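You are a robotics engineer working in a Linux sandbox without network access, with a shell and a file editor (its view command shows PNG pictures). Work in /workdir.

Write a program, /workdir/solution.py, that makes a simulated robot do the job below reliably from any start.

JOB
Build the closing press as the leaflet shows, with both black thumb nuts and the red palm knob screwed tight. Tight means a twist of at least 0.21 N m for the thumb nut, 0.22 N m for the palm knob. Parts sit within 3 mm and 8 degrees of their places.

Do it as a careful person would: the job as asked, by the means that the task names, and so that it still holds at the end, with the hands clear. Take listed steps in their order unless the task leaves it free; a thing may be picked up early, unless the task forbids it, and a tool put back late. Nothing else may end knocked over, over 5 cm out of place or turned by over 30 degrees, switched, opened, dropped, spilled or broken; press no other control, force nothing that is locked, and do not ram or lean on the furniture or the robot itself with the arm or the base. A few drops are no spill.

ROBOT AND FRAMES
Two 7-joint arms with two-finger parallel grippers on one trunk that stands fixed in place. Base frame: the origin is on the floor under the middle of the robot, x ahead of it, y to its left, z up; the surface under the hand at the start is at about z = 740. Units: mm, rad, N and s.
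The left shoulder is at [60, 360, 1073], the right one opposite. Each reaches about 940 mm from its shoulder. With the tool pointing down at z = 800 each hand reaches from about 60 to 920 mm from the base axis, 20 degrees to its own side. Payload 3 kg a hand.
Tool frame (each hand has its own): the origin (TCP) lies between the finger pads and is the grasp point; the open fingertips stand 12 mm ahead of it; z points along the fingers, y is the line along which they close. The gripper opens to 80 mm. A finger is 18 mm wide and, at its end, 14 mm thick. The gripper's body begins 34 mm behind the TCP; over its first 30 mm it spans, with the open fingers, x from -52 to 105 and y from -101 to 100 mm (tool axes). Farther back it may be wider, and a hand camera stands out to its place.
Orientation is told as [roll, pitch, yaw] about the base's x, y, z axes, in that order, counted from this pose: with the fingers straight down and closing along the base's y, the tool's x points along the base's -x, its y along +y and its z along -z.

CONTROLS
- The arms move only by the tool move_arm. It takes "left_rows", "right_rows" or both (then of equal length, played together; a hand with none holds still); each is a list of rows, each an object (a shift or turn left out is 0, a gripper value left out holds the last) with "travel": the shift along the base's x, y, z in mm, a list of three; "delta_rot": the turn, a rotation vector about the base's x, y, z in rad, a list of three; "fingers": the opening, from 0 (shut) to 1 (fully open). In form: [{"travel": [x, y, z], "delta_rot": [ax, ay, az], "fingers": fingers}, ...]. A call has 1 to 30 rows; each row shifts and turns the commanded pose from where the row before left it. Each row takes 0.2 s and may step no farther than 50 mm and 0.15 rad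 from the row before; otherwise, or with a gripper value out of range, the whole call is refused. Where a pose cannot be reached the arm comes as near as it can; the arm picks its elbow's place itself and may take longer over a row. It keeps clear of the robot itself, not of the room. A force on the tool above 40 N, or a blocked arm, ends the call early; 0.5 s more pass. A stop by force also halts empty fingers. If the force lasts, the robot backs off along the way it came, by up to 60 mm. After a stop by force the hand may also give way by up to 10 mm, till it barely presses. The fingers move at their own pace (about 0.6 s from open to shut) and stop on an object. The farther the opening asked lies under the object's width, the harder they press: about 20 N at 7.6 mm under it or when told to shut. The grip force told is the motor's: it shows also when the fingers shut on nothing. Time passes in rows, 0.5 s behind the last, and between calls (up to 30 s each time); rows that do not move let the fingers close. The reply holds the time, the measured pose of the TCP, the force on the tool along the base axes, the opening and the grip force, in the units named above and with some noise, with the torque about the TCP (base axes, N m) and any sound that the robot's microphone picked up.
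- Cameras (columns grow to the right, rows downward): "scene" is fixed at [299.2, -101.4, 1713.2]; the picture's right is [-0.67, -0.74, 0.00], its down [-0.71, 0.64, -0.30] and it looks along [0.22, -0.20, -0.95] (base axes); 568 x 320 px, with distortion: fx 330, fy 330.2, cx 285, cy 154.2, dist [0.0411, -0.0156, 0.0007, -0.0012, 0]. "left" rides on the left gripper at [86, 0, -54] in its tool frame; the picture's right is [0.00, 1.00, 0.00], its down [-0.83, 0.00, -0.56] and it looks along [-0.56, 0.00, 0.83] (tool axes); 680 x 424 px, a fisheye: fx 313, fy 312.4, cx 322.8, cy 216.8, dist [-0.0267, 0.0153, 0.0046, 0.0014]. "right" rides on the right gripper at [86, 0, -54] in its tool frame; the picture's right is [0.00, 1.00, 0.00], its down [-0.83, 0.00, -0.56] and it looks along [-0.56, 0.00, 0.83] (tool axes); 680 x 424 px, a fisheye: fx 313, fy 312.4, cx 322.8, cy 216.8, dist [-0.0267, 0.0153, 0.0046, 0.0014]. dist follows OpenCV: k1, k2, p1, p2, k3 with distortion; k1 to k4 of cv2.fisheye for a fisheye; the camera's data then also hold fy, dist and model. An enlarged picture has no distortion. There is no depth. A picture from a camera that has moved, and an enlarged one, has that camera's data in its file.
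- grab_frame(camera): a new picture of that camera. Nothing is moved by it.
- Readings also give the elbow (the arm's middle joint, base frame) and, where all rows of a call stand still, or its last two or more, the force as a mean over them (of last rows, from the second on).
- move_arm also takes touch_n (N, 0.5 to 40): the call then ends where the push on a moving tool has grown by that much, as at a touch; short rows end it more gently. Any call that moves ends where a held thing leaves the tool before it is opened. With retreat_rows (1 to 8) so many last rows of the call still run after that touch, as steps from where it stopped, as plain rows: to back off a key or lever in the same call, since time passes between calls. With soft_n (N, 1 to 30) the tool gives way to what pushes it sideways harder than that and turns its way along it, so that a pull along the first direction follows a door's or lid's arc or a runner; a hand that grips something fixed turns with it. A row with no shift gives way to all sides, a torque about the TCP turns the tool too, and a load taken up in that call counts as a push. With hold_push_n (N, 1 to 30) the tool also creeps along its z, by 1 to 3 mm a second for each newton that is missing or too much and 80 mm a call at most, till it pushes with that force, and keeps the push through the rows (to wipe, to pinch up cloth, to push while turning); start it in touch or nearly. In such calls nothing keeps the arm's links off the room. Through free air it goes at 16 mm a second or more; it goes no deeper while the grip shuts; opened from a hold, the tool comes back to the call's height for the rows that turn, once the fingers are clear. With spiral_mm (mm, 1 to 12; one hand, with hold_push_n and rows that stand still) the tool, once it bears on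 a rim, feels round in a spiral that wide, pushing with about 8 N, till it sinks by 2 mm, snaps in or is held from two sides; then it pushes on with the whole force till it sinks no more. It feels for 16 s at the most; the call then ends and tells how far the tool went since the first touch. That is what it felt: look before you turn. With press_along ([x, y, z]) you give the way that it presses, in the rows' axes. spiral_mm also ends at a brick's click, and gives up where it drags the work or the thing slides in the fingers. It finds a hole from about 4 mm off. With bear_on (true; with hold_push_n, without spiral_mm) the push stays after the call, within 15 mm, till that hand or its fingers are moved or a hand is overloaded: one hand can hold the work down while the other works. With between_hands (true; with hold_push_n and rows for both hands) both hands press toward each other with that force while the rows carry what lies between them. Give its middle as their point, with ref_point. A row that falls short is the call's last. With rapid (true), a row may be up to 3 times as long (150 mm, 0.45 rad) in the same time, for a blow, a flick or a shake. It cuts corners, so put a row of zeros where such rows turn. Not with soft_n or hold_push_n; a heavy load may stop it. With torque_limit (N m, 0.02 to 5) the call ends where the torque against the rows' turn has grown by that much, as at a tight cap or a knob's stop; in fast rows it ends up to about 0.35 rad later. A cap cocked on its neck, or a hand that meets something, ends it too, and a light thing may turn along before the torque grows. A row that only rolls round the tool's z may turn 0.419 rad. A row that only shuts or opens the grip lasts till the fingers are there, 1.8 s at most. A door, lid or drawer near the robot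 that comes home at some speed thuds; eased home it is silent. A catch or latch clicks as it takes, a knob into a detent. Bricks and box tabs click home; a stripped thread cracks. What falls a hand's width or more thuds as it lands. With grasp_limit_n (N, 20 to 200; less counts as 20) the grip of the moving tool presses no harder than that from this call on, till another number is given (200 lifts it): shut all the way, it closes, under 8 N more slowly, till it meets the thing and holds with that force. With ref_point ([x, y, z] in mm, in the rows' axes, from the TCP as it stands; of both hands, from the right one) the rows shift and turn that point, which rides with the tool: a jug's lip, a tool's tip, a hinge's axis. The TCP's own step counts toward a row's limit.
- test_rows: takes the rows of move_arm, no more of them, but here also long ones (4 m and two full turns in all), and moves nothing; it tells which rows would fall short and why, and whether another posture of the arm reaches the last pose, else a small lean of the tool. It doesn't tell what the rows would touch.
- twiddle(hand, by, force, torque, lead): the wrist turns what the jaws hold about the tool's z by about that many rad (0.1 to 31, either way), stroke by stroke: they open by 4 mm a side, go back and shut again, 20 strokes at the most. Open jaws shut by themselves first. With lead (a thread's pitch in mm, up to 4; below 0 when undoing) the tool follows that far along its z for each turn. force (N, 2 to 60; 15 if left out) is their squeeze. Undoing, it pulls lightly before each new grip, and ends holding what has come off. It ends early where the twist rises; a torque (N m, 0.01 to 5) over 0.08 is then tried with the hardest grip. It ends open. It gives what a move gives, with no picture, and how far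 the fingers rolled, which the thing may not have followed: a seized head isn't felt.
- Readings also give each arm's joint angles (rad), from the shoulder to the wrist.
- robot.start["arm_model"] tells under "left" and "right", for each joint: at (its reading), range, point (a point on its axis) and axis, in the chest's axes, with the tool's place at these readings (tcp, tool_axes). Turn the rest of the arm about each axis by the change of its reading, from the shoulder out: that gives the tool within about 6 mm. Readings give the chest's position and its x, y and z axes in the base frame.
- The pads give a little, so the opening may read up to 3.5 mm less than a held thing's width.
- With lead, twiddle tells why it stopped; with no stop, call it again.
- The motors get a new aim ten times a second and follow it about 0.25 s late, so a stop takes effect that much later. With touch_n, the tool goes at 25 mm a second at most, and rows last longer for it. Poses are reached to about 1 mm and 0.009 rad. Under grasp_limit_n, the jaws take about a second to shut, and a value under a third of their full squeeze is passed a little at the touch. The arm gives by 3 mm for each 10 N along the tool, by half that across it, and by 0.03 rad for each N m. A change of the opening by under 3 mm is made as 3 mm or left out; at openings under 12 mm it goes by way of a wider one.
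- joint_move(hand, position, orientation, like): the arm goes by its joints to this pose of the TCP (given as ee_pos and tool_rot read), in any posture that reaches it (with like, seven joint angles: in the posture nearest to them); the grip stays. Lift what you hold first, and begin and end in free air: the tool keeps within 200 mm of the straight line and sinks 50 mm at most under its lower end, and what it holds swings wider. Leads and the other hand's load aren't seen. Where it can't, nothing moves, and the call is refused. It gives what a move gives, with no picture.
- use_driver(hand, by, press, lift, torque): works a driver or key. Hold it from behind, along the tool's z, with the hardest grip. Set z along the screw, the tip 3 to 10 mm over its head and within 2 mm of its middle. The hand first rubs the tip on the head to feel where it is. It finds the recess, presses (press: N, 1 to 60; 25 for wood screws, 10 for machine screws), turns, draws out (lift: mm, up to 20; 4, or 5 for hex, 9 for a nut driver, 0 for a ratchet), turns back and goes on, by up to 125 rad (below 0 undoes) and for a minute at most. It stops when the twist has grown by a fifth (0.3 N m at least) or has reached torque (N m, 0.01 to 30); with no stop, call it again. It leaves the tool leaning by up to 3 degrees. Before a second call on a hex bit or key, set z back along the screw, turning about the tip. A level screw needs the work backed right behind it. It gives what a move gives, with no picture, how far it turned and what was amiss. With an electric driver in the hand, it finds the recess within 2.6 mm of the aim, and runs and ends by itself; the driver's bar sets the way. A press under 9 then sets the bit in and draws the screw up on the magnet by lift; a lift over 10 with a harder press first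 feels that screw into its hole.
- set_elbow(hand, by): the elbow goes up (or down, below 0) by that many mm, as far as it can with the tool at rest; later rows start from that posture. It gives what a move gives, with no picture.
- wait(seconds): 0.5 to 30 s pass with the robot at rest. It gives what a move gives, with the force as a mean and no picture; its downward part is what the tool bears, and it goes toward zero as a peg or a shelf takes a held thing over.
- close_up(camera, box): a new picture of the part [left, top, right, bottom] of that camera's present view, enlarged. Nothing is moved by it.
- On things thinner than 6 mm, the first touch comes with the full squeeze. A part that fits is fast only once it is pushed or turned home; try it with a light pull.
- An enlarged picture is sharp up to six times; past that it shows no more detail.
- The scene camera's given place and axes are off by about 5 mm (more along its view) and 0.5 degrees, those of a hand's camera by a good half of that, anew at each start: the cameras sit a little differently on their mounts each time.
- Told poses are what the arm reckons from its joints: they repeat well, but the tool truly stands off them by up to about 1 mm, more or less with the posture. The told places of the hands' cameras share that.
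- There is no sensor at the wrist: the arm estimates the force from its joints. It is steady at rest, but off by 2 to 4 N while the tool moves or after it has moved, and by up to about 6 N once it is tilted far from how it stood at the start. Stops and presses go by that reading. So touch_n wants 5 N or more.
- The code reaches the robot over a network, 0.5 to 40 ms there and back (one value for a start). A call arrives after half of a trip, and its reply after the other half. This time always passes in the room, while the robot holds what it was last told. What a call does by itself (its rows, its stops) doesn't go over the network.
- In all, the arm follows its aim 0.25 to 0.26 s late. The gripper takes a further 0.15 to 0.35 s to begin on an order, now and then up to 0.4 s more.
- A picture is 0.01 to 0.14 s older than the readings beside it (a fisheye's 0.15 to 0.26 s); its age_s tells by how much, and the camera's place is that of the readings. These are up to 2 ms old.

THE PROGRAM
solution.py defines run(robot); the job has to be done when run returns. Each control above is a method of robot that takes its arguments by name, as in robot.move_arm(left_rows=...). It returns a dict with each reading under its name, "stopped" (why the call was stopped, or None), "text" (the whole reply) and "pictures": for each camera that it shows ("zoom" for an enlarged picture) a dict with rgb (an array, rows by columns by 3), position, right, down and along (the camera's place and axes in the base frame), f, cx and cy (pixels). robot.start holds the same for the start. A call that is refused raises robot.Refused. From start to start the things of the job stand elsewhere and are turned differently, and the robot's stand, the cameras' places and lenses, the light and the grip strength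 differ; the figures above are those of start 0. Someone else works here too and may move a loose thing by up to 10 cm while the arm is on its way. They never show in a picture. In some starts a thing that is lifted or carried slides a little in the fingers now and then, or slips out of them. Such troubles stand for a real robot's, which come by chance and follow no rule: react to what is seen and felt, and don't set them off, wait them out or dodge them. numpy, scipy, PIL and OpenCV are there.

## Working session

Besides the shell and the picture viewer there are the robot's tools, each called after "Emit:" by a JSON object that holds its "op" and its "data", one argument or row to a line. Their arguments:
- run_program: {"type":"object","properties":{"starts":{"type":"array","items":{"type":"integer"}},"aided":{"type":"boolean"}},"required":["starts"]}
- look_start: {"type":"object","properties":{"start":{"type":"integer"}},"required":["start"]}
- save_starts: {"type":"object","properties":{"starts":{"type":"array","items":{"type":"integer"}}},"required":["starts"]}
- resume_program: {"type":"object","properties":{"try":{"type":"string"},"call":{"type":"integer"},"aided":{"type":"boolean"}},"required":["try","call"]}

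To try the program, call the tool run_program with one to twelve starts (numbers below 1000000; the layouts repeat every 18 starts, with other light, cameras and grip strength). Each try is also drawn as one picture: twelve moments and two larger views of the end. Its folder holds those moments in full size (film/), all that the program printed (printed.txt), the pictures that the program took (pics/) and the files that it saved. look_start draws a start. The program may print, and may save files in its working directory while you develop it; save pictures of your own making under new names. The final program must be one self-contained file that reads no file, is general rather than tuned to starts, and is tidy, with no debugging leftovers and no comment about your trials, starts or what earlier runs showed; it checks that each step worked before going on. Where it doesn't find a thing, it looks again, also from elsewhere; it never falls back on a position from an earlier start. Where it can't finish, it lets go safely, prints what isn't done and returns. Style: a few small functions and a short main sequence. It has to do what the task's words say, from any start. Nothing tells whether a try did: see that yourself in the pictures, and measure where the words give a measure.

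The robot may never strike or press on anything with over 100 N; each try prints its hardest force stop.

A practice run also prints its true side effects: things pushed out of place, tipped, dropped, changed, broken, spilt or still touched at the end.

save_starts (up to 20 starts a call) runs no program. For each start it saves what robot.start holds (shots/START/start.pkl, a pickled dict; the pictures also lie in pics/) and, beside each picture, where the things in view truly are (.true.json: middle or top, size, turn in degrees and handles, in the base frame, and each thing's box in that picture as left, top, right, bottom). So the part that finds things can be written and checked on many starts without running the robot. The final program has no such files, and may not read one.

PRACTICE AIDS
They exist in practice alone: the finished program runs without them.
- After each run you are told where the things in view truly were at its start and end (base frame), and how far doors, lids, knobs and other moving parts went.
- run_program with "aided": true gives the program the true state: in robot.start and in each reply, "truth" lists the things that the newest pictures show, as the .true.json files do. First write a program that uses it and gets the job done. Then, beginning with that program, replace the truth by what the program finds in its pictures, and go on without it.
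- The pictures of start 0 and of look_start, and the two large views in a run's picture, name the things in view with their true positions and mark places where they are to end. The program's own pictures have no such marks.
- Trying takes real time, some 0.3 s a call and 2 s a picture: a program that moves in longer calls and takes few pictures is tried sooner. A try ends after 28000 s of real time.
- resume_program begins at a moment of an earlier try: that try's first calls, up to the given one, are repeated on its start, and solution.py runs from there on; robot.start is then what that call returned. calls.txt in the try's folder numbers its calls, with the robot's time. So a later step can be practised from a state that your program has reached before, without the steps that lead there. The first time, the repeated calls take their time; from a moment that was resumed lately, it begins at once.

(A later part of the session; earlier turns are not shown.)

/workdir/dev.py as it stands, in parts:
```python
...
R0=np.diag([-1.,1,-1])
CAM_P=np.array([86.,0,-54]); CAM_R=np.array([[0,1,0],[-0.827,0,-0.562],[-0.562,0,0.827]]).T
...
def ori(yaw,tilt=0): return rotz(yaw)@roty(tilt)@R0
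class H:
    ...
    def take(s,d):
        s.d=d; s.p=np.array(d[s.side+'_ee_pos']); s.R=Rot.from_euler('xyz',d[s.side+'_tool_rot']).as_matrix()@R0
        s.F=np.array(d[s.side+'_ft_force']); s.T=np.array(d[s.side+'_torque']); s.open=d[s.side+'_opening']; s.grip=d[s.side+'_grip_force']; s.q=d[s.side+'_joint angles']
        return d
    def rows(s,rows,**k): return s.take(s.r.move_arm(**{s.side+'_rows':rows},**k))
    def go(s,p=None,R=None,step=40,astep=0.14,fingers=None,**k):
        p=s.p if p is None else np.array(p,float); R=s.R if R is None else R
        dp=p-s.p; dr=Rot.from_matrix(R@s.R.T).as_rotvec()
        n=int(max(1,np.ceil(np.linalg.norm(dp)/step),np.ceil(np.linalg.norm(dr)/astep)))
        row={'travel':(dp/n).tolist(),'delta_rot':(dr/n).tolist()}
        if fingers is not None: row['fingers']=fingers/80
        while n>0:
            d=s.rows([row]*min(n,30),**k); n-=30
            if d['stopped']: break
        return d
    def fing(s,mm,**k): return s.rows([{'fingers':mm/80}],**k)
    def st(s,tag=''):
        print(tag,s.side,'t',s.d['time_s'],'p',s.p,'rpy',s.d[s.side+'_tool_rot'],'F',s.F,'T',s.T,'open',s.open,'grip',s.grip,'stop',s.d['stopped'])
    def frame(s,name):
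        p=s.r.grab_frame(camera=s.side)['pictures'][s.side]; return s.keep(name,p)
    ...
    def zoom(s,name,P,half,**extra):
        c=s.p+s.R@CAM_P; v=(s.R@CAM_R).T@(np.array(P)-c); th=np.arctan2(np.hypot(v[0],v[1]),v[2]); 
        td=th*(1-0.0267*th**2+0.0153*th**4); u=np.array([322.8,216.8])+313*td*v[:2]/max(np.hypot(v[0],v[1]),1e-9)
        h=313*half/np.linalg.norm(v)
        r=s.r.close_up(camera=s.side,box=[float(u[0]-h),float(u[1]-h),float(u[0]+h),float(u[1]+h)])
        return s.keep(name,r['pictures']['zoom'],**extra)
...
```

```bash
cd /workdir
cat > solution.py <<'EOF'
import sys,os,time; sys.path.insert(0,'/workdir'); sys.dont_write_bytecode=True
from dev import *
def run(robot):
    sys.stdout=open('log.txt','w',buffering=1)
    L=H(robot,'left'); R=H(robot,'right')
    L.go([450,250,1100]); R.take(L.d)
    R.go([450,-400,900],ori(0)); R.st()
    for i in range(3): R.go([450,-400,900],ori(0)); R.st('corr')
    for i in range(6): R.rows([{'travel':[0.2,0.2,0.2]}]); R.st('step')
    for i in range(2): R.rows([{}]); R.st('still')
    for dp in ([-150,87,-128],[-50,0,-128],[383,-265,-128]):
        r=robot.test_rows(right_rows=[{'travel':dp}]); print(r)
    def pick(P,yaw,w,tilt=0):
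        R.go([R.p[0],R.p[1],920]); R.go([P[0],P[1],920],ori(yaw,tilt),fingers=w+12); R.go([P[0],P[1],P[2]+25],ori(yaw,tilt)); R.go(P,ori(yaw,tilt),step=10); R.go(P,ori(yaw,tilt))
        R.fing(0,grasp_limit_n=60); R.st('grip'); off=R.p-P; R.go([P[0],P[1],920]); return off
    def place(P,yaw,w,lift,tilt=0,name=''):
        P=np.array(P,float)
        R.go([P[0],P[1],920],ori(yaw,tilt)); R.go(P+[0,0,lift+12],ori(yaw,tilt)); R.go(P+[0,0,lift],ori(yaw,tilt),step=6);R.go(P+[0,0,lift],ori(yaw,tilt)); R.st('above')
        R.frame(name+'_a')
        R.go(R.p-[0,0,lift+4],step=4,touch_n=7); R.st('down'); print('   off',R.p-P, R.d['text'].split('\n')[-1])
        R.fing(w+10); R.go([R.p[0],R.p[1],920]); R.st('up')
    bx,by=545,-340; h=np.pi/2
    # camera side is -x of base at yaw 0; at yaw +90 it is -y
    pick([428+0.5,-335-32,759],h+np.radians(1),36); place([bx,by-32,781],h,36,8,name='block')
    pick([377,-468,779.5],h,14); place([bx,by-45,791.5],h,14,30,name='pin1')
    pick([363,-259,779.5],0,14); place([bx,by+45,791.5],-h,14,30,name='pin2')
    pick([376,-212,769],np.radians(76),19); place([bx,by-18,791],h,19,20,name='nest1')
    pick([607,-119,769],np.radians(85),19); place([bx,by+18,791],-h,19,20,name='nest2')
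    R.go([400,by,900],ori(0,-0.2)); R.zoom('v1',[bx,by,790],110)
EOF
```

```text
(no output)
```

Emit:
{"op": "run_program", "data": {
  "starts": [18]
}}

```text
start 18: the program ran to its end; ended at 117 s after 93 calls; force stops 1, the hardest at 40 N; side effects: none; picture: runs/008_start18/film.png
truly, at the start (base frame, mm): press base middle [545.0, -340.0, 796.0], turned -90.0 degrees; die block middle [428.0, -335.0, 748.0], turned -89.0 degrees; ram plate middle [675.0, -393.0, 762.0], turned 68.0 degrees; keeper bar middle [453.0, -503.0, 745.0], turned 58.0 degrees; lock nest middle [607.0, -120.0, 753.0], turned -95.0 degrees; locating pin middle [363.0, -259.0, 759.0], turned 102.0 degrees; punch middle [432.0, -240.0, 762.0], turned -140.0 degrees; stop collar middle [448.0, -55.0, 754.0], turned -39.0 degrees; return spring middle [673.0, -556.0, 758.0], turned 37.0 degrees; lock nest middle [376.0, -212.0, 753.0], turned 76.0 degrees; locating pin middle [377.0, -468.0, 759.0], turned -27.0 degrees; punch middle [644.0, -128.0, 762.0], turned 6.0 degrees; stop collar middle [703.0, -220.0, 754.0], turned -42.0 degrees; return spring middle [368.0, -535.0, 758.0], turned 134.0 degrees; thumb nut middle [552.0, -491.0, 748.0], turned -154.0 degrees; thumb nut middle [592.0, -573.0, 748.0], turned 82.0 degrees
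truly, at the end (base frame, mm): press base middle [545.0, -340.0, 796.0], turned -90.0 degrees; die block middle [545.0, -340.0, 768.0], turned -90.0 degrees; ram plate middle [675.0, -393.0, 762.0], turned 68.0 degrees; keeper bar middle [453.0, -503.0, 745.0], turned 58.0 degrees; lock nest middle [545.0, -322.0, 773.0], turned 90.0 degrees; locating pin middle [545.0, -295.0, 769.0], turned 11.0 degrees; punch middle [432.0, -240.0, 762.0], turned -140.0 degrees; stop collar middle [448.0, -55.0, 754.0], turned -39.0 degrees; return spring middle [673.0, -556.0, 758.0], turned 37.0 degrees; lock nest middle [545.0, -357.0, 773.0], turned 90.0 degrees; locating pin middle [545.0, -385.0, 769.0], turned -27.0 degrees; punch middle [668.0, -129.0, 746.0], turned 56.0 degrees; stop collar middle [703.0, -220.0, 754.0], turned -42.0 degrees; return spring middle [368.0, -535.0, 758.0], turned 134.0 degrees; thumb nut middle [552.0, -491.0, 748.0], turned -154.0 degrees; thumb nut middle [592.0, -573.0, 748.0], turned 82.0 degrees
```

```bash
cd /workdir; cut -c1-420 runs/008_start18/log.txt
```

```text
 right t 4.7 p [ 450.3 -400.   900.8] rpy [0.0, 0.0, 0.0] F [-2.3  0.4  1.7] T [-0.15 -0.23  0.07] open 80.1 grip 0.0 stop None
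corr right t 5.4 p [ 450.7 -399.9  899.4] rpy [0.0, -0.002, 0.0] F [-2.   0.8  3.2] T [-0.13 -0.14  0.1 ] open 80.1 grip 0.0 stop None
corr right t 6.2 p [ 449.7 -400.4  899.5] rpy [0.0, -0.002, 0.0] F [-1.6  0.1  2.1] T [-0.05 -0.09  0.11] open 80.1 grip 0.0 stop None
corr right t 6.9 p [ 449.1 -399.5  900.5] rpy [0.0, -0.002, 0.0] F [-2.   0.3  1.5] T [-0.06 -0.21  0.11] open 80.1 grip 0.0 stop None
step right t 7.7 p [ 450.3 -399.   900.5] rpy [0.0, -0.002, 0.0] F [-1.6  0.6  0.9] T [-0.1  -0.19  0.12] open 80.1 grip 0.1 stop None
step right t 8.4 p [ 450.1 -399.   900.5] rpy [0.0, -0.002, 0.0] F [-1.7  0.6  0.9] T [-0.1  -0.21  0.12] open 80.1 grip 0.1 stop None
step right t 9.1 p [ 450.2 -399.   900.5] rpy [0.0, -0.002, 0.0] F [-1.7  0.6  0.8] T [-0.09 -0.21  0.12] open 80.1 grip 0.0 stop None
step right t 9.9 p [ 451.1 -398.6  901.8] rpy [0.0, -0.002, 0.0] F [-0.6 -0.4  1.2] T [-0.06 -0.04  0.14] open 80.1 grip 0.0 stop None
step right t 10.6 p [ 451.  -398.6  901.7] rpy [0.0, -0.002, 0.0] F [-0.7 -0.5  1.2] T [-0.06 -0.05  0.14] open 80.1 grip 0.1 stop None
step right t 11.4 p [ 451.  -398.6  901.7] rpy [0.0, -0.002, 0.0] F [-0.8 -0.5  1.2] T [-0.06 -0.05  0.14] open 80.1 grip 0.1 stop None
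still right t 12.1 p [ 451.  -398.6  901.7] rpy [0.0, -0.002, 0.0] F [-0.7 -0.5  1.2] T [-0.06 -0.05  0.13] open 80.1 grip 0.1 stop None
still right t 12.9 p [ 451.  -398.6  901.7] rpy [0.0, -0.002, 0.0] F [-0.7 -0.5  1. ] T [-0.06 -0.05  0.14] open 80.1 grip 0.1 stop None
{'stopped': None, 'text': 'every row is in reach', 'every row is in reach': '', 'pictures': {}}
{'stopped': None, 'text': 'every row is in reach', 'every row is in reach': '', 'pictures': {}}
{'stopped': None, 'text': 'right hand would fall short: row 1 (row 1: the arm is stretched; short by 32.0 mm and 0.0 rad; no clear posture reaches the last pose from here)', 'right hand would fall short': 'row 1 (row 1: the arm is stretched; short by 32.0 mm and 0.0 rad; no clear posture reaches the last pose from here)', 'pictures': {}}
grip right t 21.7 p [ 429.  -367.4  758.1] rpy [-0.004, -0.005, 1.587] F [-1.9 -0.4  1. ] T [-0.04 -0.24  0.06] open 35.5 grip 45.3 stop None
above right t 27.3 p [ 545.5 -372.3  788.2] rpy [-0.002, 0.0, 1.567] F [-3.2 -0.9 -1.4] T [ 0.06 -0.29  0.  ] open 35.5 grip 44.9 stop None
down right t 28.5 p [ 545.7 -372.1  778.3] rpy [-0.001, -0.002, 1.569] F [-0.5 -0.5  2.9] T [-0.31 -0.04  0.01] open 35.5 grip 45.1 stop None
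   off [ 0.7 -0.1 -2.7] chest axes: [[1.0, 0.0, 0.0], [0.0, 1.0, 0.0], [0.0, 0.0, 1.0]]
up right t 31.0 p [ 545.  -372.8  919.3] rpy [-0.001, -0.002, 1.569] F [-1.3  0.6  1.2] T [ 0.02 -0.23 -0.13] open 46.6 grip 0.0 stop None
grip right t 37.8 p [ 376.9 -467.7  779.5] rpy [-0.003, -0.002, 1.573] F [-0.8 -0.7  0.1] T [ 0.15 -0.17 -0.08] open 12.9 grip 44.7 stop None
above right t 46.5 p [ 544.9 -385.3  821.5] rpy [0.0, 0.003, 1.569] F [0.9 0.  0.3] T [0.   0.02 0.05] open 12.9 grip 45.3 stop None
down right t 49.1 p [ 545.3 -384.9  789.6] rpy [-0.002, -0.004, 1.569] F [-0.4  2.2  1.9] T [-0.05 -0.03  0.01] open 12.8 grip 44.9 stop stopped in row 9 (right hand): the force on the tool changed by as much as was asked; the commanded pose now lies on the row's line, as far along as the tool got
   off [ 0.3  0.1 -1.9] stopped in row 9 (right hand): the force on the tool changed by as much as was asked; the commanded pose now lies on the row's line, as far along as the tool got
up right t 51.6 p [ 545.1 -385.2  919.8] rpy [-0.002, -0.004, 1.569] F [-2.1  0.3  1.5] T [-0.06 -0.26 -0.14] open 23.8 grip 0.1 stop None
grip right t 59.9 p [ 363.6 -258.7  779.4] rpy [0.007, -0.002, -0.004] F [-1.4 -0.6  0.3] T [ 0.12 -0.23  0.03] open 12.9 grip 45.4 stop None
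above right t 67.4 p [ 545.  -294.6  821.2] rpy [0.0, -0.004, -1.574] F [-1.9 -0.4  0.2] T [-0.03 -0.33 -0.08] open 12.9 grip 44.5 stop None
down right t 70.0 p [ 545.6 -294.8  789.9] rpy [0.0, -0.004, -1.574] F [-2.   0.7  1.9] T [-0.13 -0.2   0.01] open 12.8 grip 45.1 stop stopped in row 9 (right hand): the force on the tool changed by as much as was asked; the commanded pose now lies on the row's line, as far along as the tool got
   off [ 0.6  0.2 -1.6] stopped in row 9 (right hand): the force on the tool changed by as much as was asked; the commanded pose now lies on the row's line, as far along as the tool got
up right t 72.5 p [ 545.1 -294.4  920. ] rpy [0.0, -0.004, -1.574] F [-3.6  1.2  0.2] T [-0.03 -0.48  0.01] open 23.8 grip 0.0 stop None
grip right t 82.4 p [ 376.7 -212.6  769. ] rpy [0.0, -0.002, 1.332] F [-2.3  0.2  2.4] T [ 0.02 -0.13  0.01] open 18.0 grip 45.1 stop None
above right t 88.3 p [ 544.8 -358.2  810.9] rpy [-0.004, 0.002, 1.574] F [-0.3 -0.4  0. ] T [ 0.07  0.02 -0.07] open 18.0 grip 44.7 stop None
down right t 90.1 p [ 545.3 -357.5  789.2] rpy [-0.004, 0.0, 1.574] F [-2.  -1.8  4.7] T [-0.01 -0.01  0.03] open 18.0 grip 44.9 stop None
   off [ 0.3  0.5 -1.8] chest axes: [[1.0, 0.0, 0.0001], [0.0, 1.0, -0.0001], [-0.0001, 0.0001, 1.0]]
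up right t 93.0 p [ 544.6 -357.2  917.1] rpy [-0.002, 0.002, 1.574] F [-0.9  0.4  0.7] T [-0.04 -0.12 -0.09] open 29.1 grip 0.1 stop None
grip right t 100.2 p [ 607.1 -119.2  769.4] rpy [0.0, -0.004, 1.489] F [ 0.1 -1.4  1. ] T [ 0.07 -0.15  0.04] open 18.0 grip 45.0 stop None
above right t 109.5 p [ 544.9 -322.3  810.4] rpy [-0.003, -0.004, -1.572] F [-0.8 -1.2 -0.3] T [ 0.12 -0.17 -0.05] open 18.0 grip 45.2 stop None
down right t 111.5 p [ 545.5 -321.5  789.1] rpy [-0.003, -0.004, -1.572] F [-1.2  0.4  1.5] T [-0.11 -0.11 -0.03] open 18.0 grip 44.7 stop stopped in row 6 (right hand): the force on the tool passed its limit at 40 N (the readings are from after the stop); the commanded pose is now the measured one
   off [ 0.5  0.5 -1.9] stopped in row 6 (right hand): the force on the tool passed its limit at 40 N (the readings are from after the stop); the commanded pose is now the measured one
up right t 113.8 p [ 545.2 -322.1  919.7] rpy [-0.003, -0.002, -1.572] F [-1.4 -0.8  0. ] T [ 0.06 -0.12  0.03] open 29.1 grip 0.2 stop None
```

```bash
cd /workdir
tail -3 runs/008_start18/calls.txt
cat > solution.py <<'EOF'
import sys,os,time; sys.path.insert(0,'/workdir'); sys.dont_write_bytecode=True
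from dev import *
def run(robot):
    sys.stdout=open('log.txt','w',buffering=1)
    R=H(robot,'right')
    def pick(P,yaw,w,tilt=0):
        R.go([R.p[0],R.p[1],940]); R.go([P[0],P[1],940],ori(yaw,tilt),fingers=w+12); R.go([P[0],P[1],P[2]+25],ori(yaw,tilt)); R.go(P,ori(yaw,tilt),step=10)
        R.fing(0,grasp_limit_n=60); R.st('grip'); off=R.p-P; R.go([P[0],P[1],940]); return off
    def place(P,yaw,w,lift,tilt=0,name='',over=3,rel=True):
        P=np.array(P,float)
        R.go([P[0],P[1],940],ori(yaw,tilt)); R.go(P+[0,0,lift],ori(yaw,tilt),step=20); R.st('above '+name)
        R.frame(name+'_a')
        R.go(R.p-[0,0,lift+over],step=2,touch_n=7); R.st('down'); print('   off',R.p-P)
        if rel: d=R.fing(w+10); print([k for k in d if not k.startswith(('left','right','chest'))]); R.go([R.p[0],R.p[1],940])
    bx,by=545,-340; h=np.pi/2
    pick([448,-55,770],0,22); place([bx,by-80,822],0,22,66,name='collar1',over=0)
    pick([703,-220,770],0,22); place([bx,by+80,822],0,22,66,name='collar2',over=0)
    pick([368,-535,774],0,22); place([bx,by-80,824],0,22,66,name='spring1',over=0)
    pick([673,-556,774],0,22); place([bx,by+80,824],0,22,66,name='spring2',over=0)
    pick([675,-393,755],np.radians(68),40); place([bx,by,839],h,40,34,name='plate')
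    R.go([420,by-40,870],ori(0,-0.5)); R.zoom('v2',[bx,by-80,830],40); R.go([420,by-40,940])
    pick([552,-491,757.5],h,30); place([bx,by-80,869.5],0,30,6,name='nut1',over=8,rel=False)
EOF
```

```text
91 113.8 s move_arm
92 116.8 s move_arm
93 116.8 s close_up
```

Emit:
{"op": "resume_program", "data": {
  "try": "008_start18",
  "call": 92
}}

```text
start 18: the program ran to its end; ended at 231 s after 76 calls; force stops 1, the hardest at 40 N; side effects: none; picture: runs/009_start18/film.png
truly, at the start (base frame, mm): press base middle [545.0, -340.0, 796.0], turned -90.0 degrees; die block middle [428.0, -335.0, 748.0], turned -89.0 degrees; ram plate middle [675.0, -393.0, 762.0], turned 68.0 degrees; keeper bar middle [453.0, -503.0, 745.0], turned 58.0 degrees; lock nest middle [607.0, -120.0, 753.0], turned -95.0 degrees; locating pin middle [363.0, -259.0, 759.0], turned 102.0 degrees; punch middle [432.0, -240.0, 762.0], turned -140.0 degrees; stop collar middle [448.0, -55.0, 754.0], turned -39.0 degrees; return spring middle [673.0, -556.0, 758.0], turned 37.0 degrees; lock nest middle [376.0, -212.0, 753.0], turned 76.0 degrees; locating pin middle [377.0, -468.0, 759.0], turned -27.0 degrees; punch middle [644.0, -128.0, 762.0], turned 6.0 degrees; stop collar middle [703.0, -220.0, 754.0], turned -42.0 degrees; return spring middle [368.0, -535.0, 758.0], turned 134.0 degrees; thumb nut middle [552.0, -491.0, 748.0], turned -154.0 degrees; thumb nut middle [592.0, -573.0, 748.0], turned 82.0 degrees
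truly, at the end (base frame, mm): press base middle [545.0, -340.0, 796.0], turned -90.0 degrees; die block middle [545.0, -340.0, 768.0], turned -90.0 degrees; ram plate middle [545.0, -339.0, 846.0], turned 90.0 degrees; keeper bar middle [453.0, -503.0, 745.0], turned 58.0 degrees; lock nest middle [545.0, -322.0, 773.0], turned 90.0 degrees; locating pin middle [545.0, -295.0, 769.0], turned 11.0 degrees; punch middle [432.0, -240.0, 762.0], turned -140.0 degrees; stop collar middle [545.0, -420.0, 774.0], turned -38.0 degrees; return spring middle [545.0, -259.0, 806.0], turned 36.0 degrees; lock nest middle [545.0, -357.0, 773.0], turned 90.0 degrees; locating pin middle [545.0, -385.0, 769.0], turned -27.0 degrees; punch middle [668.0, -129.0, 746.0], turned 56.0 degrees; stop collar middle [544.0, -260.0, 774.0], turned -42.0 degrees; return spring middle [544.0, -420.0, 806.0], turned 134.0 degrees; thumb nut middle [552.0, -491.0, 748.0], turned -154.0 degrees; thumb nut middle [592.0, -573.0, 748.0], turned 82.0 degrees
```

```bash
cd /workdir; cut -c1-220 runs/009*/log.txt; tail -2 runs/009*/calls.txt
```

```text
grip right t 123.3 p [447.9 -55.5 769.5] rpy [0.007, -0.003, -0.004] F [-1.4 -0.2  1.8] T [ 0.04 -0.2   0.01] open 20.4 grip 44.9 stop None
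above collar1 right t 128.5 p [ 544.3 -419.9  886.7] rpy [0.002, 0.005, 0.0] F [-1.  -1.2  1.7] T [ 0.09 -0.09  0.08] open 20.4 grip 45.1 stop None
down right t 136.3 p [ 545.3 -419.3  821.5] rpy [0.001, 0.007, 0.002] F [-2.3  0.5  0.2] T [-0.1 -0.3 -0.1] open 20.4 grip 45.1 stop None
   off [ 0.3  0.7 -0.5]
['stopped', 'text', 'time_s', 'stops so far', 'pictures']
grip right t 145.0 p [ 703.  -220.1  769.7] rpy [0.003, 0.0, 0.0] F [-0.3 -0.8  1.3] T [ 0.02 -0.06  0.06] open 20.6 grip 45.1 stop None
above collar2 right t 149.6 p [ 545.5 -260.2  887.9] rpy [0.0, -0.002, 0.0] F [ 0.2 -0.4 -2.2] T [ 0.06 -0.06  0.03] open 20.6 grip 45.3 stop None
down right t 153.2 p [ 545.  -260.2  861.5] rpy [0.0, 0.0, 0.002] F [-3.5  1.3 -0.8] T [-0.17 -0.34  0.07] open 20.6 grip 45.3 stop stopped in row 15 (right hand): the force on the tool changed by as much as was asked; t
   off [ 0.  -0.2 39.5]
['stopped', 'text', 'time_s', 'stops so far', 'pictures']
grip right t 162.3 p [ 368.1 -534.3  773.6] rpy [0.0, 0.003, 0.002] F [-0.8  0.3  0.2] T [-0.07 -0.15  0.05] open 20.6 grip 44.8 stop None
above spring1 right t 167.4 p [ 544.6 -420.8  889.8] rpy [0.002, -0.002, 0.0] F [-0.9 -0.1  0.3] T [ 0.01 -0.12 -0.05] open 20.6 grip 45.0 stop None
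down right t 175.2 p [ 544.9 -420.2  824.3] rpy [0.0, -0.004, 0.0] F [-0.4 -0.7  0.6] T [-0.12 -0.02  0.  ] open 20.6 grip 45.0 stop None
   off [-0.1 -0.2  0.3]
['stopped', 'text', 'time_s', 'stops so far', 'pictures']
grip right t 183.3 p [ 673.3 -555.6  774.1] rpy [0.002, -0.005, 0.0] F [-0.8 -0.8  2.8] T [ 0.23 -0.16  0.1 ] open 20.1 grip 44.8 stop None
above spring2 right t 188.4 p [ 545.5 -260.   889.5] rpy [0.0, 0.0, -0.002] F [-1.9 -1.6  2. ] T [ 0.25 -0.21  0.1 ] open 20.1 grip 45.1 stop None
down right t 196.1 p [ 546.  -259.2  823.6] rpy [-0.002, 0.0, -0.002] F [-0.9 -0.5  1.3] T [ 0.01 -0.11  0.1 ] open 20.1 grip 44.8 stop None
   off [ 1.   0.8 -0.4]
['stopped', 'text', 'time_s', 'stops so far', 'pictures']
grip right t 205.6 p [ 674.  -393.4  754.2] rpy [-0.002, 0.0, 1.18] F [-1.1 -0.8  1.6] T [ 0.25 -0.21 -0.1 ] open 39.8 grip 45.1 stop None
above plate right t 209.8 p [ 545.2 -340.8  873.5] rpy [0.005, -0.002, 1.571] F [-0.3 -0.4 -1.4] T [-0.01 -0.08  0.12] open 39.8 grip 45.1 stop None
down right t 214.2 p [ 545.8 -340.3  838.1] rpy [0.005, -0.002, 1.571] F [-1.3 -1.3 -1.7] T [ 0.15 -0.25  0.02] open 39.8 grip 44.7 stop None
   off [ 0.8 -0.3 -0.9]
['stopped', 'text', 'time_s', 'stops so far', 'pictures']
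grip right t 226.7 p [ 486.1 -435.1  918.7] rpy [-0.122, -0.25, 0.831] F [-2.4 -1.2 -0.1] T [ 0.05 -0.24 -0.09] open 0.0 grip 35.2 stop None
above nut1 right t 229.3 p [ 506.8 -433.8  915.2] rpy [-0.087, -0.208, 0.583] F [-2.6 -0.6 -0.6] T [ 0.06 -0.35  0.  ] open 0.0 grip 35.2 stop None
down right t 231.3 p [ 506.4 -433.7  900.7] rpy [-0.089, -0.208, 0.584] F [-1.  -1.3  0.6] T [ 0.22 -0.16  0.05] open 0.0 grip 34.7 stop None
   off [-38.6 -13.7  31.2]
167 229.3 s grab_frame
168 231.3 s move_arm
```

```bash
cd /workdir; sed -n 150,168p runs/009*/calls.txt | tr '\n' ';'; python3 - <<'EOF'
import pickle,cv2,numpy as np
d='runs/009_start18/'
p=pickle.load(open(d+'v2.pkl','rb')); print(p['tcp'])
a=p['rgb'][::-1,::-1,::-1]
b=pickle.load(open(d+'plate_a.pkl','rb'))['rgb'][::-1,::-1,::-1]
c=pickle.load(open('runs/008_start18/pin1_a.pkl','rb'))['rgb'][::-1,::-1,::-1]
cv2.imwrite('pics/t.png',np.hstack([cv2.resize(a,(424,424)),b[:,100:580],c[:,100:580]]))
EOF
```

```text
150 208.5 s move_arm;151 209.8 s move_arm;152 209.9 s grab_frame;153 214.2 s move_arm;154 215.6 s move_arm;155 216.7 s move_arm;156 219.8 s move_arm;157 219.9 s close_up;158 221.1 s move_arm;159 221.8 s move_arm;160 223.6 s move_arm;161 224.4 s move_arm;162 225.3 s move_arm;163 226.7 s move_arm;164 227.4 s move_arm;165 228.3 s move_arm;166 229.3 s move_arm;167 229.3 s grab_frame;168 231.3 s move_arm;[ 419.  -380.6  870.3]
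```

View /workdir/pics/t.png

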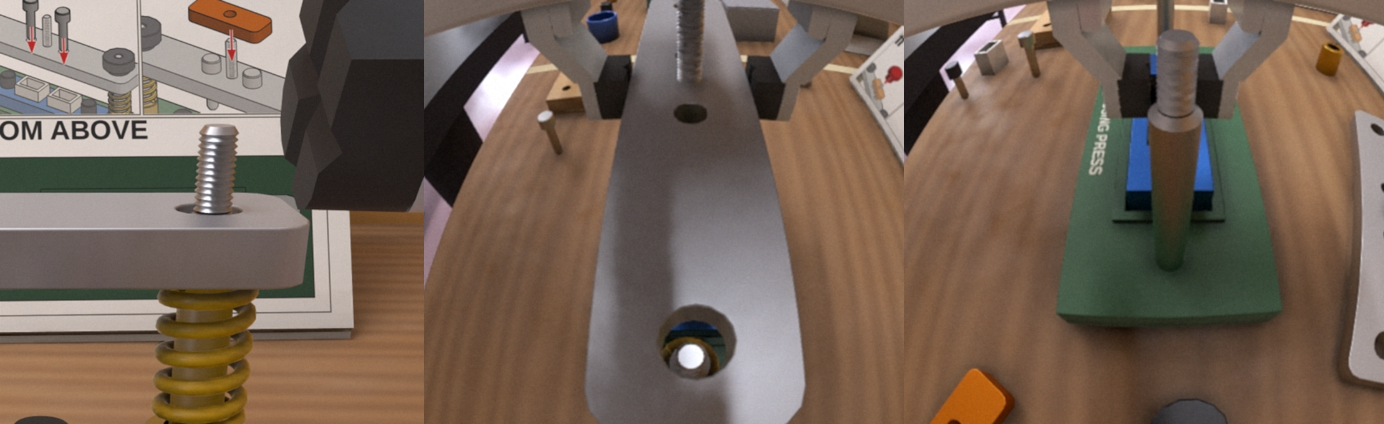

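```bash
cd /workdir
cat > solution.py <<'EOF'
import sys,os,time; sys.path.insert(0,'/workdir'); sys.dont_write_bytecode=True
from dev import *
def extra(d): print('     ',{k:v for k,v in d.items() if not k.startswith(('left_','right_','chest')) and k not in('text','pictures','time_s')})
def run(robot):
    sys.stdout=open('log.txt','w',buffering=1)
    R=H(robot,'right')
    def pick(P,yaw,w,tilt=0):
        R.go([R.p[0],R.p[1],950]); R.go([P[0],P[1],950],ori(yaw,tilt),fingers=w+12); R.go([P[0],P[1],P[2]+25],ori(yaw,tilt)); R.go(P,ori(yaw,tilt),step=10)
        R.fing(0,grasp_limit_n=60); R.st('grip'); off=R.p-P; R.go([P[0],P[1],950]); return off
    def place(P,yaw,w,lift,tilt=0,name='',over=3,rel=True):
        P=np.array(P,float)
        R.go([P[0],P[1],950],ori(yaw,tilt)); R.go(P+[0,0,lift],ori(yaw,tilt),step=20); R.st('above '+name)
        R.frame(name+'_a')
        R.go(R.p-[0,0,lift+over],step=1.5,touch_n=6); R.st('down'); print('   off',R.p-P)
        if rel: d=R.fing(w+10); R.go([R.p[0],R.p[1],950])
    def screw(tq):
        for i in range(4):
            d=R.take(robot.twiddle(hand='right',by=31,force=20,torque=tq,lead=1.25)); R.st('tw'); extra(d)
            if d['stopped'] or 'stop' in d['text'].replace('stops so far',''): print(d['text'][-400:]); break
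    bx,by=545,-340; h=np.pi/2
    pick([552,-491,757.5],h,30); place([bx,by-80,869.5],0,30,6,name='nut1',over=8,rel=False)
    screw(0.3)
    R.fing(45); R.go([R.p[0],R.p[1],950]); R.go(R=ori(0))
    pick([592,-573,757.5],h,30); place([bx,by+80,869.5],0,30,6,name='nut2',over=8,rel=False)
    d=R.rows([{}]*3,hold_push_n=6,spiral_mm=3); R.st('spiral'); extra(d)
    for i in range(3):
        d=R.rows([{'delta_rot':[0,0,-0.2]}]*5,hold_push_n=5); R.st('turn'); extra(d)
EOF
```

```text
(no output)
```

Emit:
{"op": "resume_program", "data": {
  "try": "009_start18",
  "call": 155
}}

```text
start 18: the program ran to its end; ended at 442 s after 30 calls; force stops 0; side effects: press nut is still touched; picture: runs/010_start18/film.png
truly, at the start (base frame, mm): press base middle [545.0, -340.0, 796.0], turned -90.0 degrees; die block middle [428.0, -335.0, 748.0], turned -89.0 degrees; ram plate middle [675.0, -393.0, 762.0], turned 68.0 degrees; keeper bar middle [453.0, -503.0, 745.0], turned 58.0 degrees; lock nest middle [607.0, -120.0, 753.0], turned -95.0 degrees; locating pin middle [363.0, -259.0, 759.0], turned 102.0 degrees; punch middle [432.0, -240.0, 762.0], turned -140.0 degrees; stop collar middle [448.0, -55.0, 754.0], turned -39.0 degrees; return spring middle [673.0, -556.0, 758.0], turned 37.0 degrees; lock nest middle [376.0, -212.0, 753.0], turned 76.0 degrees; locating pin middle [377.0, -468.0, 759.0], turned -27.0 degrees; punch middle [644.0, -128.0, 762.0], turned 6.0 degrees; stop collar middle [703.0, -220.0, 754.0], turned -42.0 degrees; return spring middle [368.0, -535.0, 758.0], turned 134.0 degrees; thumb nut middle [552.0, -491.0, 748.0], turned -154.0 degrees; thumb nut middle [592.0, -573.0, 748.0], turned 82.0 degrees
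truly, at the end (base frame, mm): press base middle [541.0, -334.0, 796.0], turned -89.0 degrees; die block middle [541.0, -334.0, 768.0], turned -88.0 degrees; ram plate middle [542.0, -333.0, 846.0], turned 91.0 degrees; keeper bar middle [453.0, -503.0, 745.0], turned 58.0 degrees; lock nest middle [541.0, -316.0, 773.0], turned 91.0 degrees; locating pin middle [541.0, -289.0, 769.0], turned 13.0 degrees; punch middle [432.0, -240.0, 762.0], turned -140.0 degrees; stop collar middle [543.0, -413.0, 774.0], turned -37.0 degrees; return spring middle [540.0, -253.0, 806.0], turned 38.0 degrees; lock nest middle [542.0, -352.0, 773.0], turned 92.0 degrees; locating pin middle [543.0, -379.0, 769.0], turned -25.0 degrees; punch middle [668.0, -129.0, 746.0], turned 56.0 degrees; stop collar middle [539.0, -254.0, 774.0], turned -41.0 degrees; return spring middle [543.0, -414.0, 806.0], turned 136.0 degrees; thumb nut middle [543.0, -414.0, 844.0], turned 31.0 degrees; thumb nut middle [539.0, -254.0, 851.0], turned -167.0 degrees
```

```bash
cd /workdir; cut -c1-520 runs/010*/log.txt; tail -2 runs/010*/calls.txt
```

```text
grip right t 222.8 p [ 551.5 -491.4  757.6] rpy [0.0, -0.002, 1.574] F [-1.3  0.   0.4] T [ 0.1  -0.23  0.12] open 27.2 grip 45.4 stop None
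above nut1 right t 228.6 p [ 544.1 -420.4  875.3] rpy [-0.003, -0.002, 0.002] F [-1.1  0.   1.3] T [ 0.08 -0.18  0.07] open 27.2 grip 44.9 stop None
down right t 231.2 p [ 544.7 -420.3  861.7] rpy [0.002, 0.002, -0.003] F [-0.2 -1.5  0.5] T [ 0.32 -0.16  0.08] open 27.2 grip 45.4 stop None
   off [-0.3 -0.3 -7.8]
tw right t 297.4 p [ 546.  -419.5  854.8] rpy [-0.007, 0.009, -2.643] F [-1.9  0.5  0.1] T [-0.12 -0.21 -0.08] open 42.5 grip 0.1 stop None
      {'stopped': None, 'stops so far': '1, the hardest at 40 N', 'fingers rolled': 18.326, 'strokes': 7}
tw right t 361.9 p [ 543.9 -420.1  851.3] rpy [-0.002, 0.018, -2.648] F [-1.4 -1.2  0.9] T [ 0.18 -0.26 -0.03] open 42.5 grip 0.1 stop None
      {'stopped': None, 'stops so far': '1, the hardest at 40 N', 'fingers rolled': 15.708, 'strokes': 6}
tw right t 399.1 p [ 544.  -419.8  849.3] rpy [0.012, 0.0, -0.675] F [-1.  -0.3  1.2] T [-0.09 -0.16  0.03] open 42.7 grip 0.3 stop the twist at the wrist rose to the torque asked for
      {'stopped': 'the twist at the wrist rose to the torque asked for', 'stops so far': '1, the hardest at 40 N', 'fingers rolled': 4.887, 'strokes': 4}
 [-0.09, -0.16, 0.03]
right_opening: 42.7
right_grip_force: 0.3
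right_joint angles: [0.353, 0.257, -0.447, 2.44, 0.264, 0.475, 0.36]
right_elbow: [215.1, -341.0, 1359.8]
chest position: [-0.0, 0.0, 1073.1]
chest axes: [[1.0, 0.0, 0.0], [0.0, 1.0, 0.0], [0.0, 0.0, 1.0]]
stops so far: 1, the hardest at 40 N
fingers rolled: 4.887
strokes: 4
stopped: the twist at the wrist rose to the torque asked for
grip right t 412.8 p [ 591.6 -573.7  757.8] rpy [0.0, 0.0, 1.569] F [-2.   0.1  0. ] T [-0.05 -0.28  0.05] open 28.7 grip 45.0 stop None
above nut2 right t 418.6 p [ 544.6 -260.7  875.8] rpy [-0.002, -0.002, -0.002] F [-2.4  1.3  1.5] T [-0.18 -0.26  0.04] open 28.7 grip 45.9 stop None
down right t 421.2 p [ 544.7 -260.1  861.7] rpy [-0.003, 0.0, -0.002] F [-1.6 -0.4  0.8] T [-0.03 -0.08  0.03] open 28.7 grip 44.2 stop None
   off [-0.3 -0.1 -7.8]
spiral right t 436.9 p [ 541.6 -259.6  860.8] rpy [0.016, -0.007, -0.012] F [1.8 0.  2. ] T [ 0.07  0.15 -0.01] open 28.6 grip 44.2 stop stopped in row 3 (right hand): it sank and bears again, or is held from two sides; the commanded pose is now the measured one
      {'stopped': 'stopped in row 3 (right hand): it sank and bears again, or is held from two sides; the commanded pose is now the measured one', "right joints allow a turn about the tool's z of": [2.618, -4.538], 'the right tool went since the first touch': [-2.9, 0.3, 0.0], 'stops so far': '1, the hardest at 40 N', 'stopped in row 3 (right hand)': 'it sank and bears again, or is held from two sides; the commanded pose is now the measured one'}
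turn right t 438.4 p [ 541.7 -259.1  860.5] rpy [0.017, -0.004, -1.016] F [-2.2 -1.7  4.8] T [ 0.07 -0.18 -0.06] open 28.6 grip 44.7 stop None
      {'stopped': None, "right joints allow a turn about the tool's z of": [1.571, -5.585], 'stops so far': '1, the hardest at 40 N'}
turn right t 440.0 p [ 541.9 -259.1  860.3] rpy [0.014, -0.004, -2.02] F [0.4 0.7 6. ] T [ 0.07 -0.06  0.03] open 28.6 grip 44.1 stop None
      {'stopped': None, "right joints allow a turn about the tool's z of": [0.524, -6.283], 'stops so far': '1, the hardest at 40 N'}
turn right t 441.5 p [ 540.  -253.8  860.8] rpy [-0.004, -0.005, -2.7] F [-11.8  10.4   3.9] T [ 0.64 -0.22  0.06] open 28.4 grip 43.7 stop None
      {'stopped': None, 'right hand out of reach, approached as far as the arm can': 'row 4 (row 4: joint 7 at its end (1 is at the shoulder); short by 0.0 mm and 0.105 rad)', "right joints allow a turn about the tool's z of": [0.0, -6.283], 'stops so far': '1, the hardest at 40 N'}
184 440.0 s move_arm
185 441.5 s move_arm
```

```bash
cd /workdir
python3 - <<'EOF'
import pickle,glob,numpy as np
np.set_printoptions(precision=2,suppress=True,linewidth=150)
from scipy.spatial.transform import Rotation as Rot
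from dev import *
for run in ('006_start0','008_start18'):
  for f in sorted(glob.glob(f'runs/{run}/*.pkl')):
    if 'side_' in f or 'heldz' in f: continue
    p=pickle.load(open(f,'rb')); C=np.array([p['right'],p['down'],p['along']]).T
    print(f.split('/')[-1][:14].ljust(15),p['R'].T@(p['position']-p['tcp']),1000*Rot.from_matrix(p['R'].T@C@CAM_R.T).as_rotvec())
for s in range(6):
    d=pickle.load(open(f'shots/{s}/start.pkl','rb')); p=d['pictures']['right']; R=Rot.from_euler('xyz',d['right_tool_rot']).as_matrix()@R0; C=np.array([p['right'],p['down'],p['along']]).T
    print(s,R.T@(p['position']-d['right_ee_pos']),1000*Rot.from_matrix(R.T@C@CAM_R.T).as_rotvec(),p['f'],p['fy'],p['cx'],p['cy'],p['dist'])
EOF
```

```text
held_bar.pkl    [ 86.16  -0.03 -54.83] [ 0.14  0.4  -0.46]
held_collar.pk  [ 86.21  -0.1  -54.33] [2.1  0.86 0.1 ]
held_nest.pkl   [ 86.25   0.25 -54.8 ] [-0.29  0.29  0.47]
held_nut.pkl    [ 86.19  -0.06 -54.47] [-0.92  0.39  0.87]
held_pin.pkl    [ 85.9    0.03 -54.6 ] [ 1.78 -0.53 -0.69]
held_punch.pkl  [ 86.19   0.04 -54.87] [0.1  1.83 0.58]
held_spring.pk  [ 86.    -0.18 -54.6 ] [ 0.31  0.33 -0.79]
top_bar.pkl     [ 86.46   0.25 -55.01] [ 2.03 -0.49  0.65]
top_base.pkl    [ 86.31   0.17 -54.61] [-0.02  0.88  1.35]
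top_block.pkl   [ 86.28   0.09 -54.55] [ 1.35 -0.22  1.49]
top_knob.pkl    [ 86.67   0.08 -54.62] [0.38 0.88 1.05]
top_nest.pkl    [ 86.06   0.12 -54.66] [0.97 0.67 0.77]
top_plate.pkl   [ 86.14   0.28 -54.5 ] [1.82 0.67 1.78]
block_a.pkl     [ 86.2    0.06 -54.5 ] [ 1.19 -1.7  -0.68]
nest1_a.pkl     [ 86.11  -0.44 -54.73] [-0.59 -2.27 -0.34]
nest2_a.pkl     [ 86.18   0.23 -54.55] [-0.02  1.81  0.3 ]
pin1_a.pkl      [ 85.87   0.15 -54.74] [ 0.62 -1.47  0.86]
pin2_a.pkl      [ 86.18   0.22 -54.95] [-0.2   2.03  1.  ]
v1.pkl          [ 86.16   0.11 -54.58] [-1.21  0.08  0.42]
0 [ 86.3   0.2 -54.8] [0.71 0.11 1.04] 313.0 312.4 322.8 216.8 [-0.03  0.02  0.    0.  ]
1 [ 86.4  -0.1 -54.6] [ 0.16  0.61 -0.89] 313.0 312.4 322.8 216.8 [-0.03  0.02  0.    0.  ]
2 [ 86.   -0.1 -54.5] [-1.89 -0.75  0.24] 313.0 312.4 322.8 216.8 [-0.03  0.02  0.    0.  ]
3 [ 86.51   0.07 -54.63] [ 2.39 -1.3   2.03] 313.0 312.4 322.8 216.8 [-0.03  0.02  0.    0.  ]
4 [ 86.49   0.23 -54.57] [ 0.02  0.53 -0.95] 313.0 312.4 322.8 216.8 [-0.03  0.02  0.    0.  ]
5 [ 85.9   0.  -54.8] [-1.04 -0.39  1.28] 313.0 312.4 322.8 216.8 [-0.03  0.02  0.    0.  ]
```

```bash
cd /workdir
cat > solution.py <<'EOF'
import sys,os,time; sys.path.insert(0,'/workdir'); sys.dont_write_bytecode=True
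from dev import *
def run(robot):
    sys.stdout=open('log.txt','w',buffering=1)
    L=H(robot,'left'); R=H(robot,'right')
    B=[t for t in robot.start['truth'] if t['name']=='press base'][0]['centre']
    L.go([450,300,1120],step=45); R.take(L.d)
    c=[R.p.copy(),0.,0.]
    def go(p,yaw,tilt):
        p=np.array(p,float); n=int(max(2,np.ceil(np.linalg.norm(p-c[0])/40),np.ceil(np.hypot(yaw-c[1],tilt-c[2])/0.14)))
        rows=[]
        for i in range(n):
            a,b=i/n,(i+1)/n
            rows.append({'travel':((p-c[0])/n).tolist(),'delta_rot':Rot.from_matrix(ori(c[1]+b*(yaw-c[1]),c[2]+b*(tilt-c[2]))@ori(c[1]+a*(yaw-c[1]),c[2]+a*(tilt-c[2])).T).as_rotvec().tolist()})
        rows.append({})
        while rows: d=R.rows(rows[:30]); rows=rows[30:]
        c[:]=p,yaw,tilt
        print(np.round(R.p-p,1),R.q,[v for k,v in d.items() if 'reach' in k])
    go([400,-330,1100],0,0.15); R.frame('over')
    P=np.array([B[0],B[1],760.])
    for i,(yaw,tilt,dist) in enumerate([(0,0.35,330),(0,0,250),(-1.5,0,250),(1.5,0,250),(2.9,0,250),(1.2,0.3,300)]):
        Q=ori(yaw,tilt); p=P-dist*(Q@CAM_R[:,2])-Q@CAM_P
        if i==3: go(c[0],0,0)
        go(p,yaw,tilt); R.zoom('cal%d'%i,P,115)
    k=0
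    for i,dx in enumerate((80,-80,-240)):
        for dy in (300,100,-100,-300)[::1 if i%2==0 else -1]:
            cam=np.array([B[0]+dx,B[1]+dy,1050.]); cam[0]=max(cam[0],250); Q=ori(0,0.35)
            go(cam-Q@CAM_P,0,0.35); R.frame('s%02d'%k); k+=1
EOF
```

```text
(no output)
```

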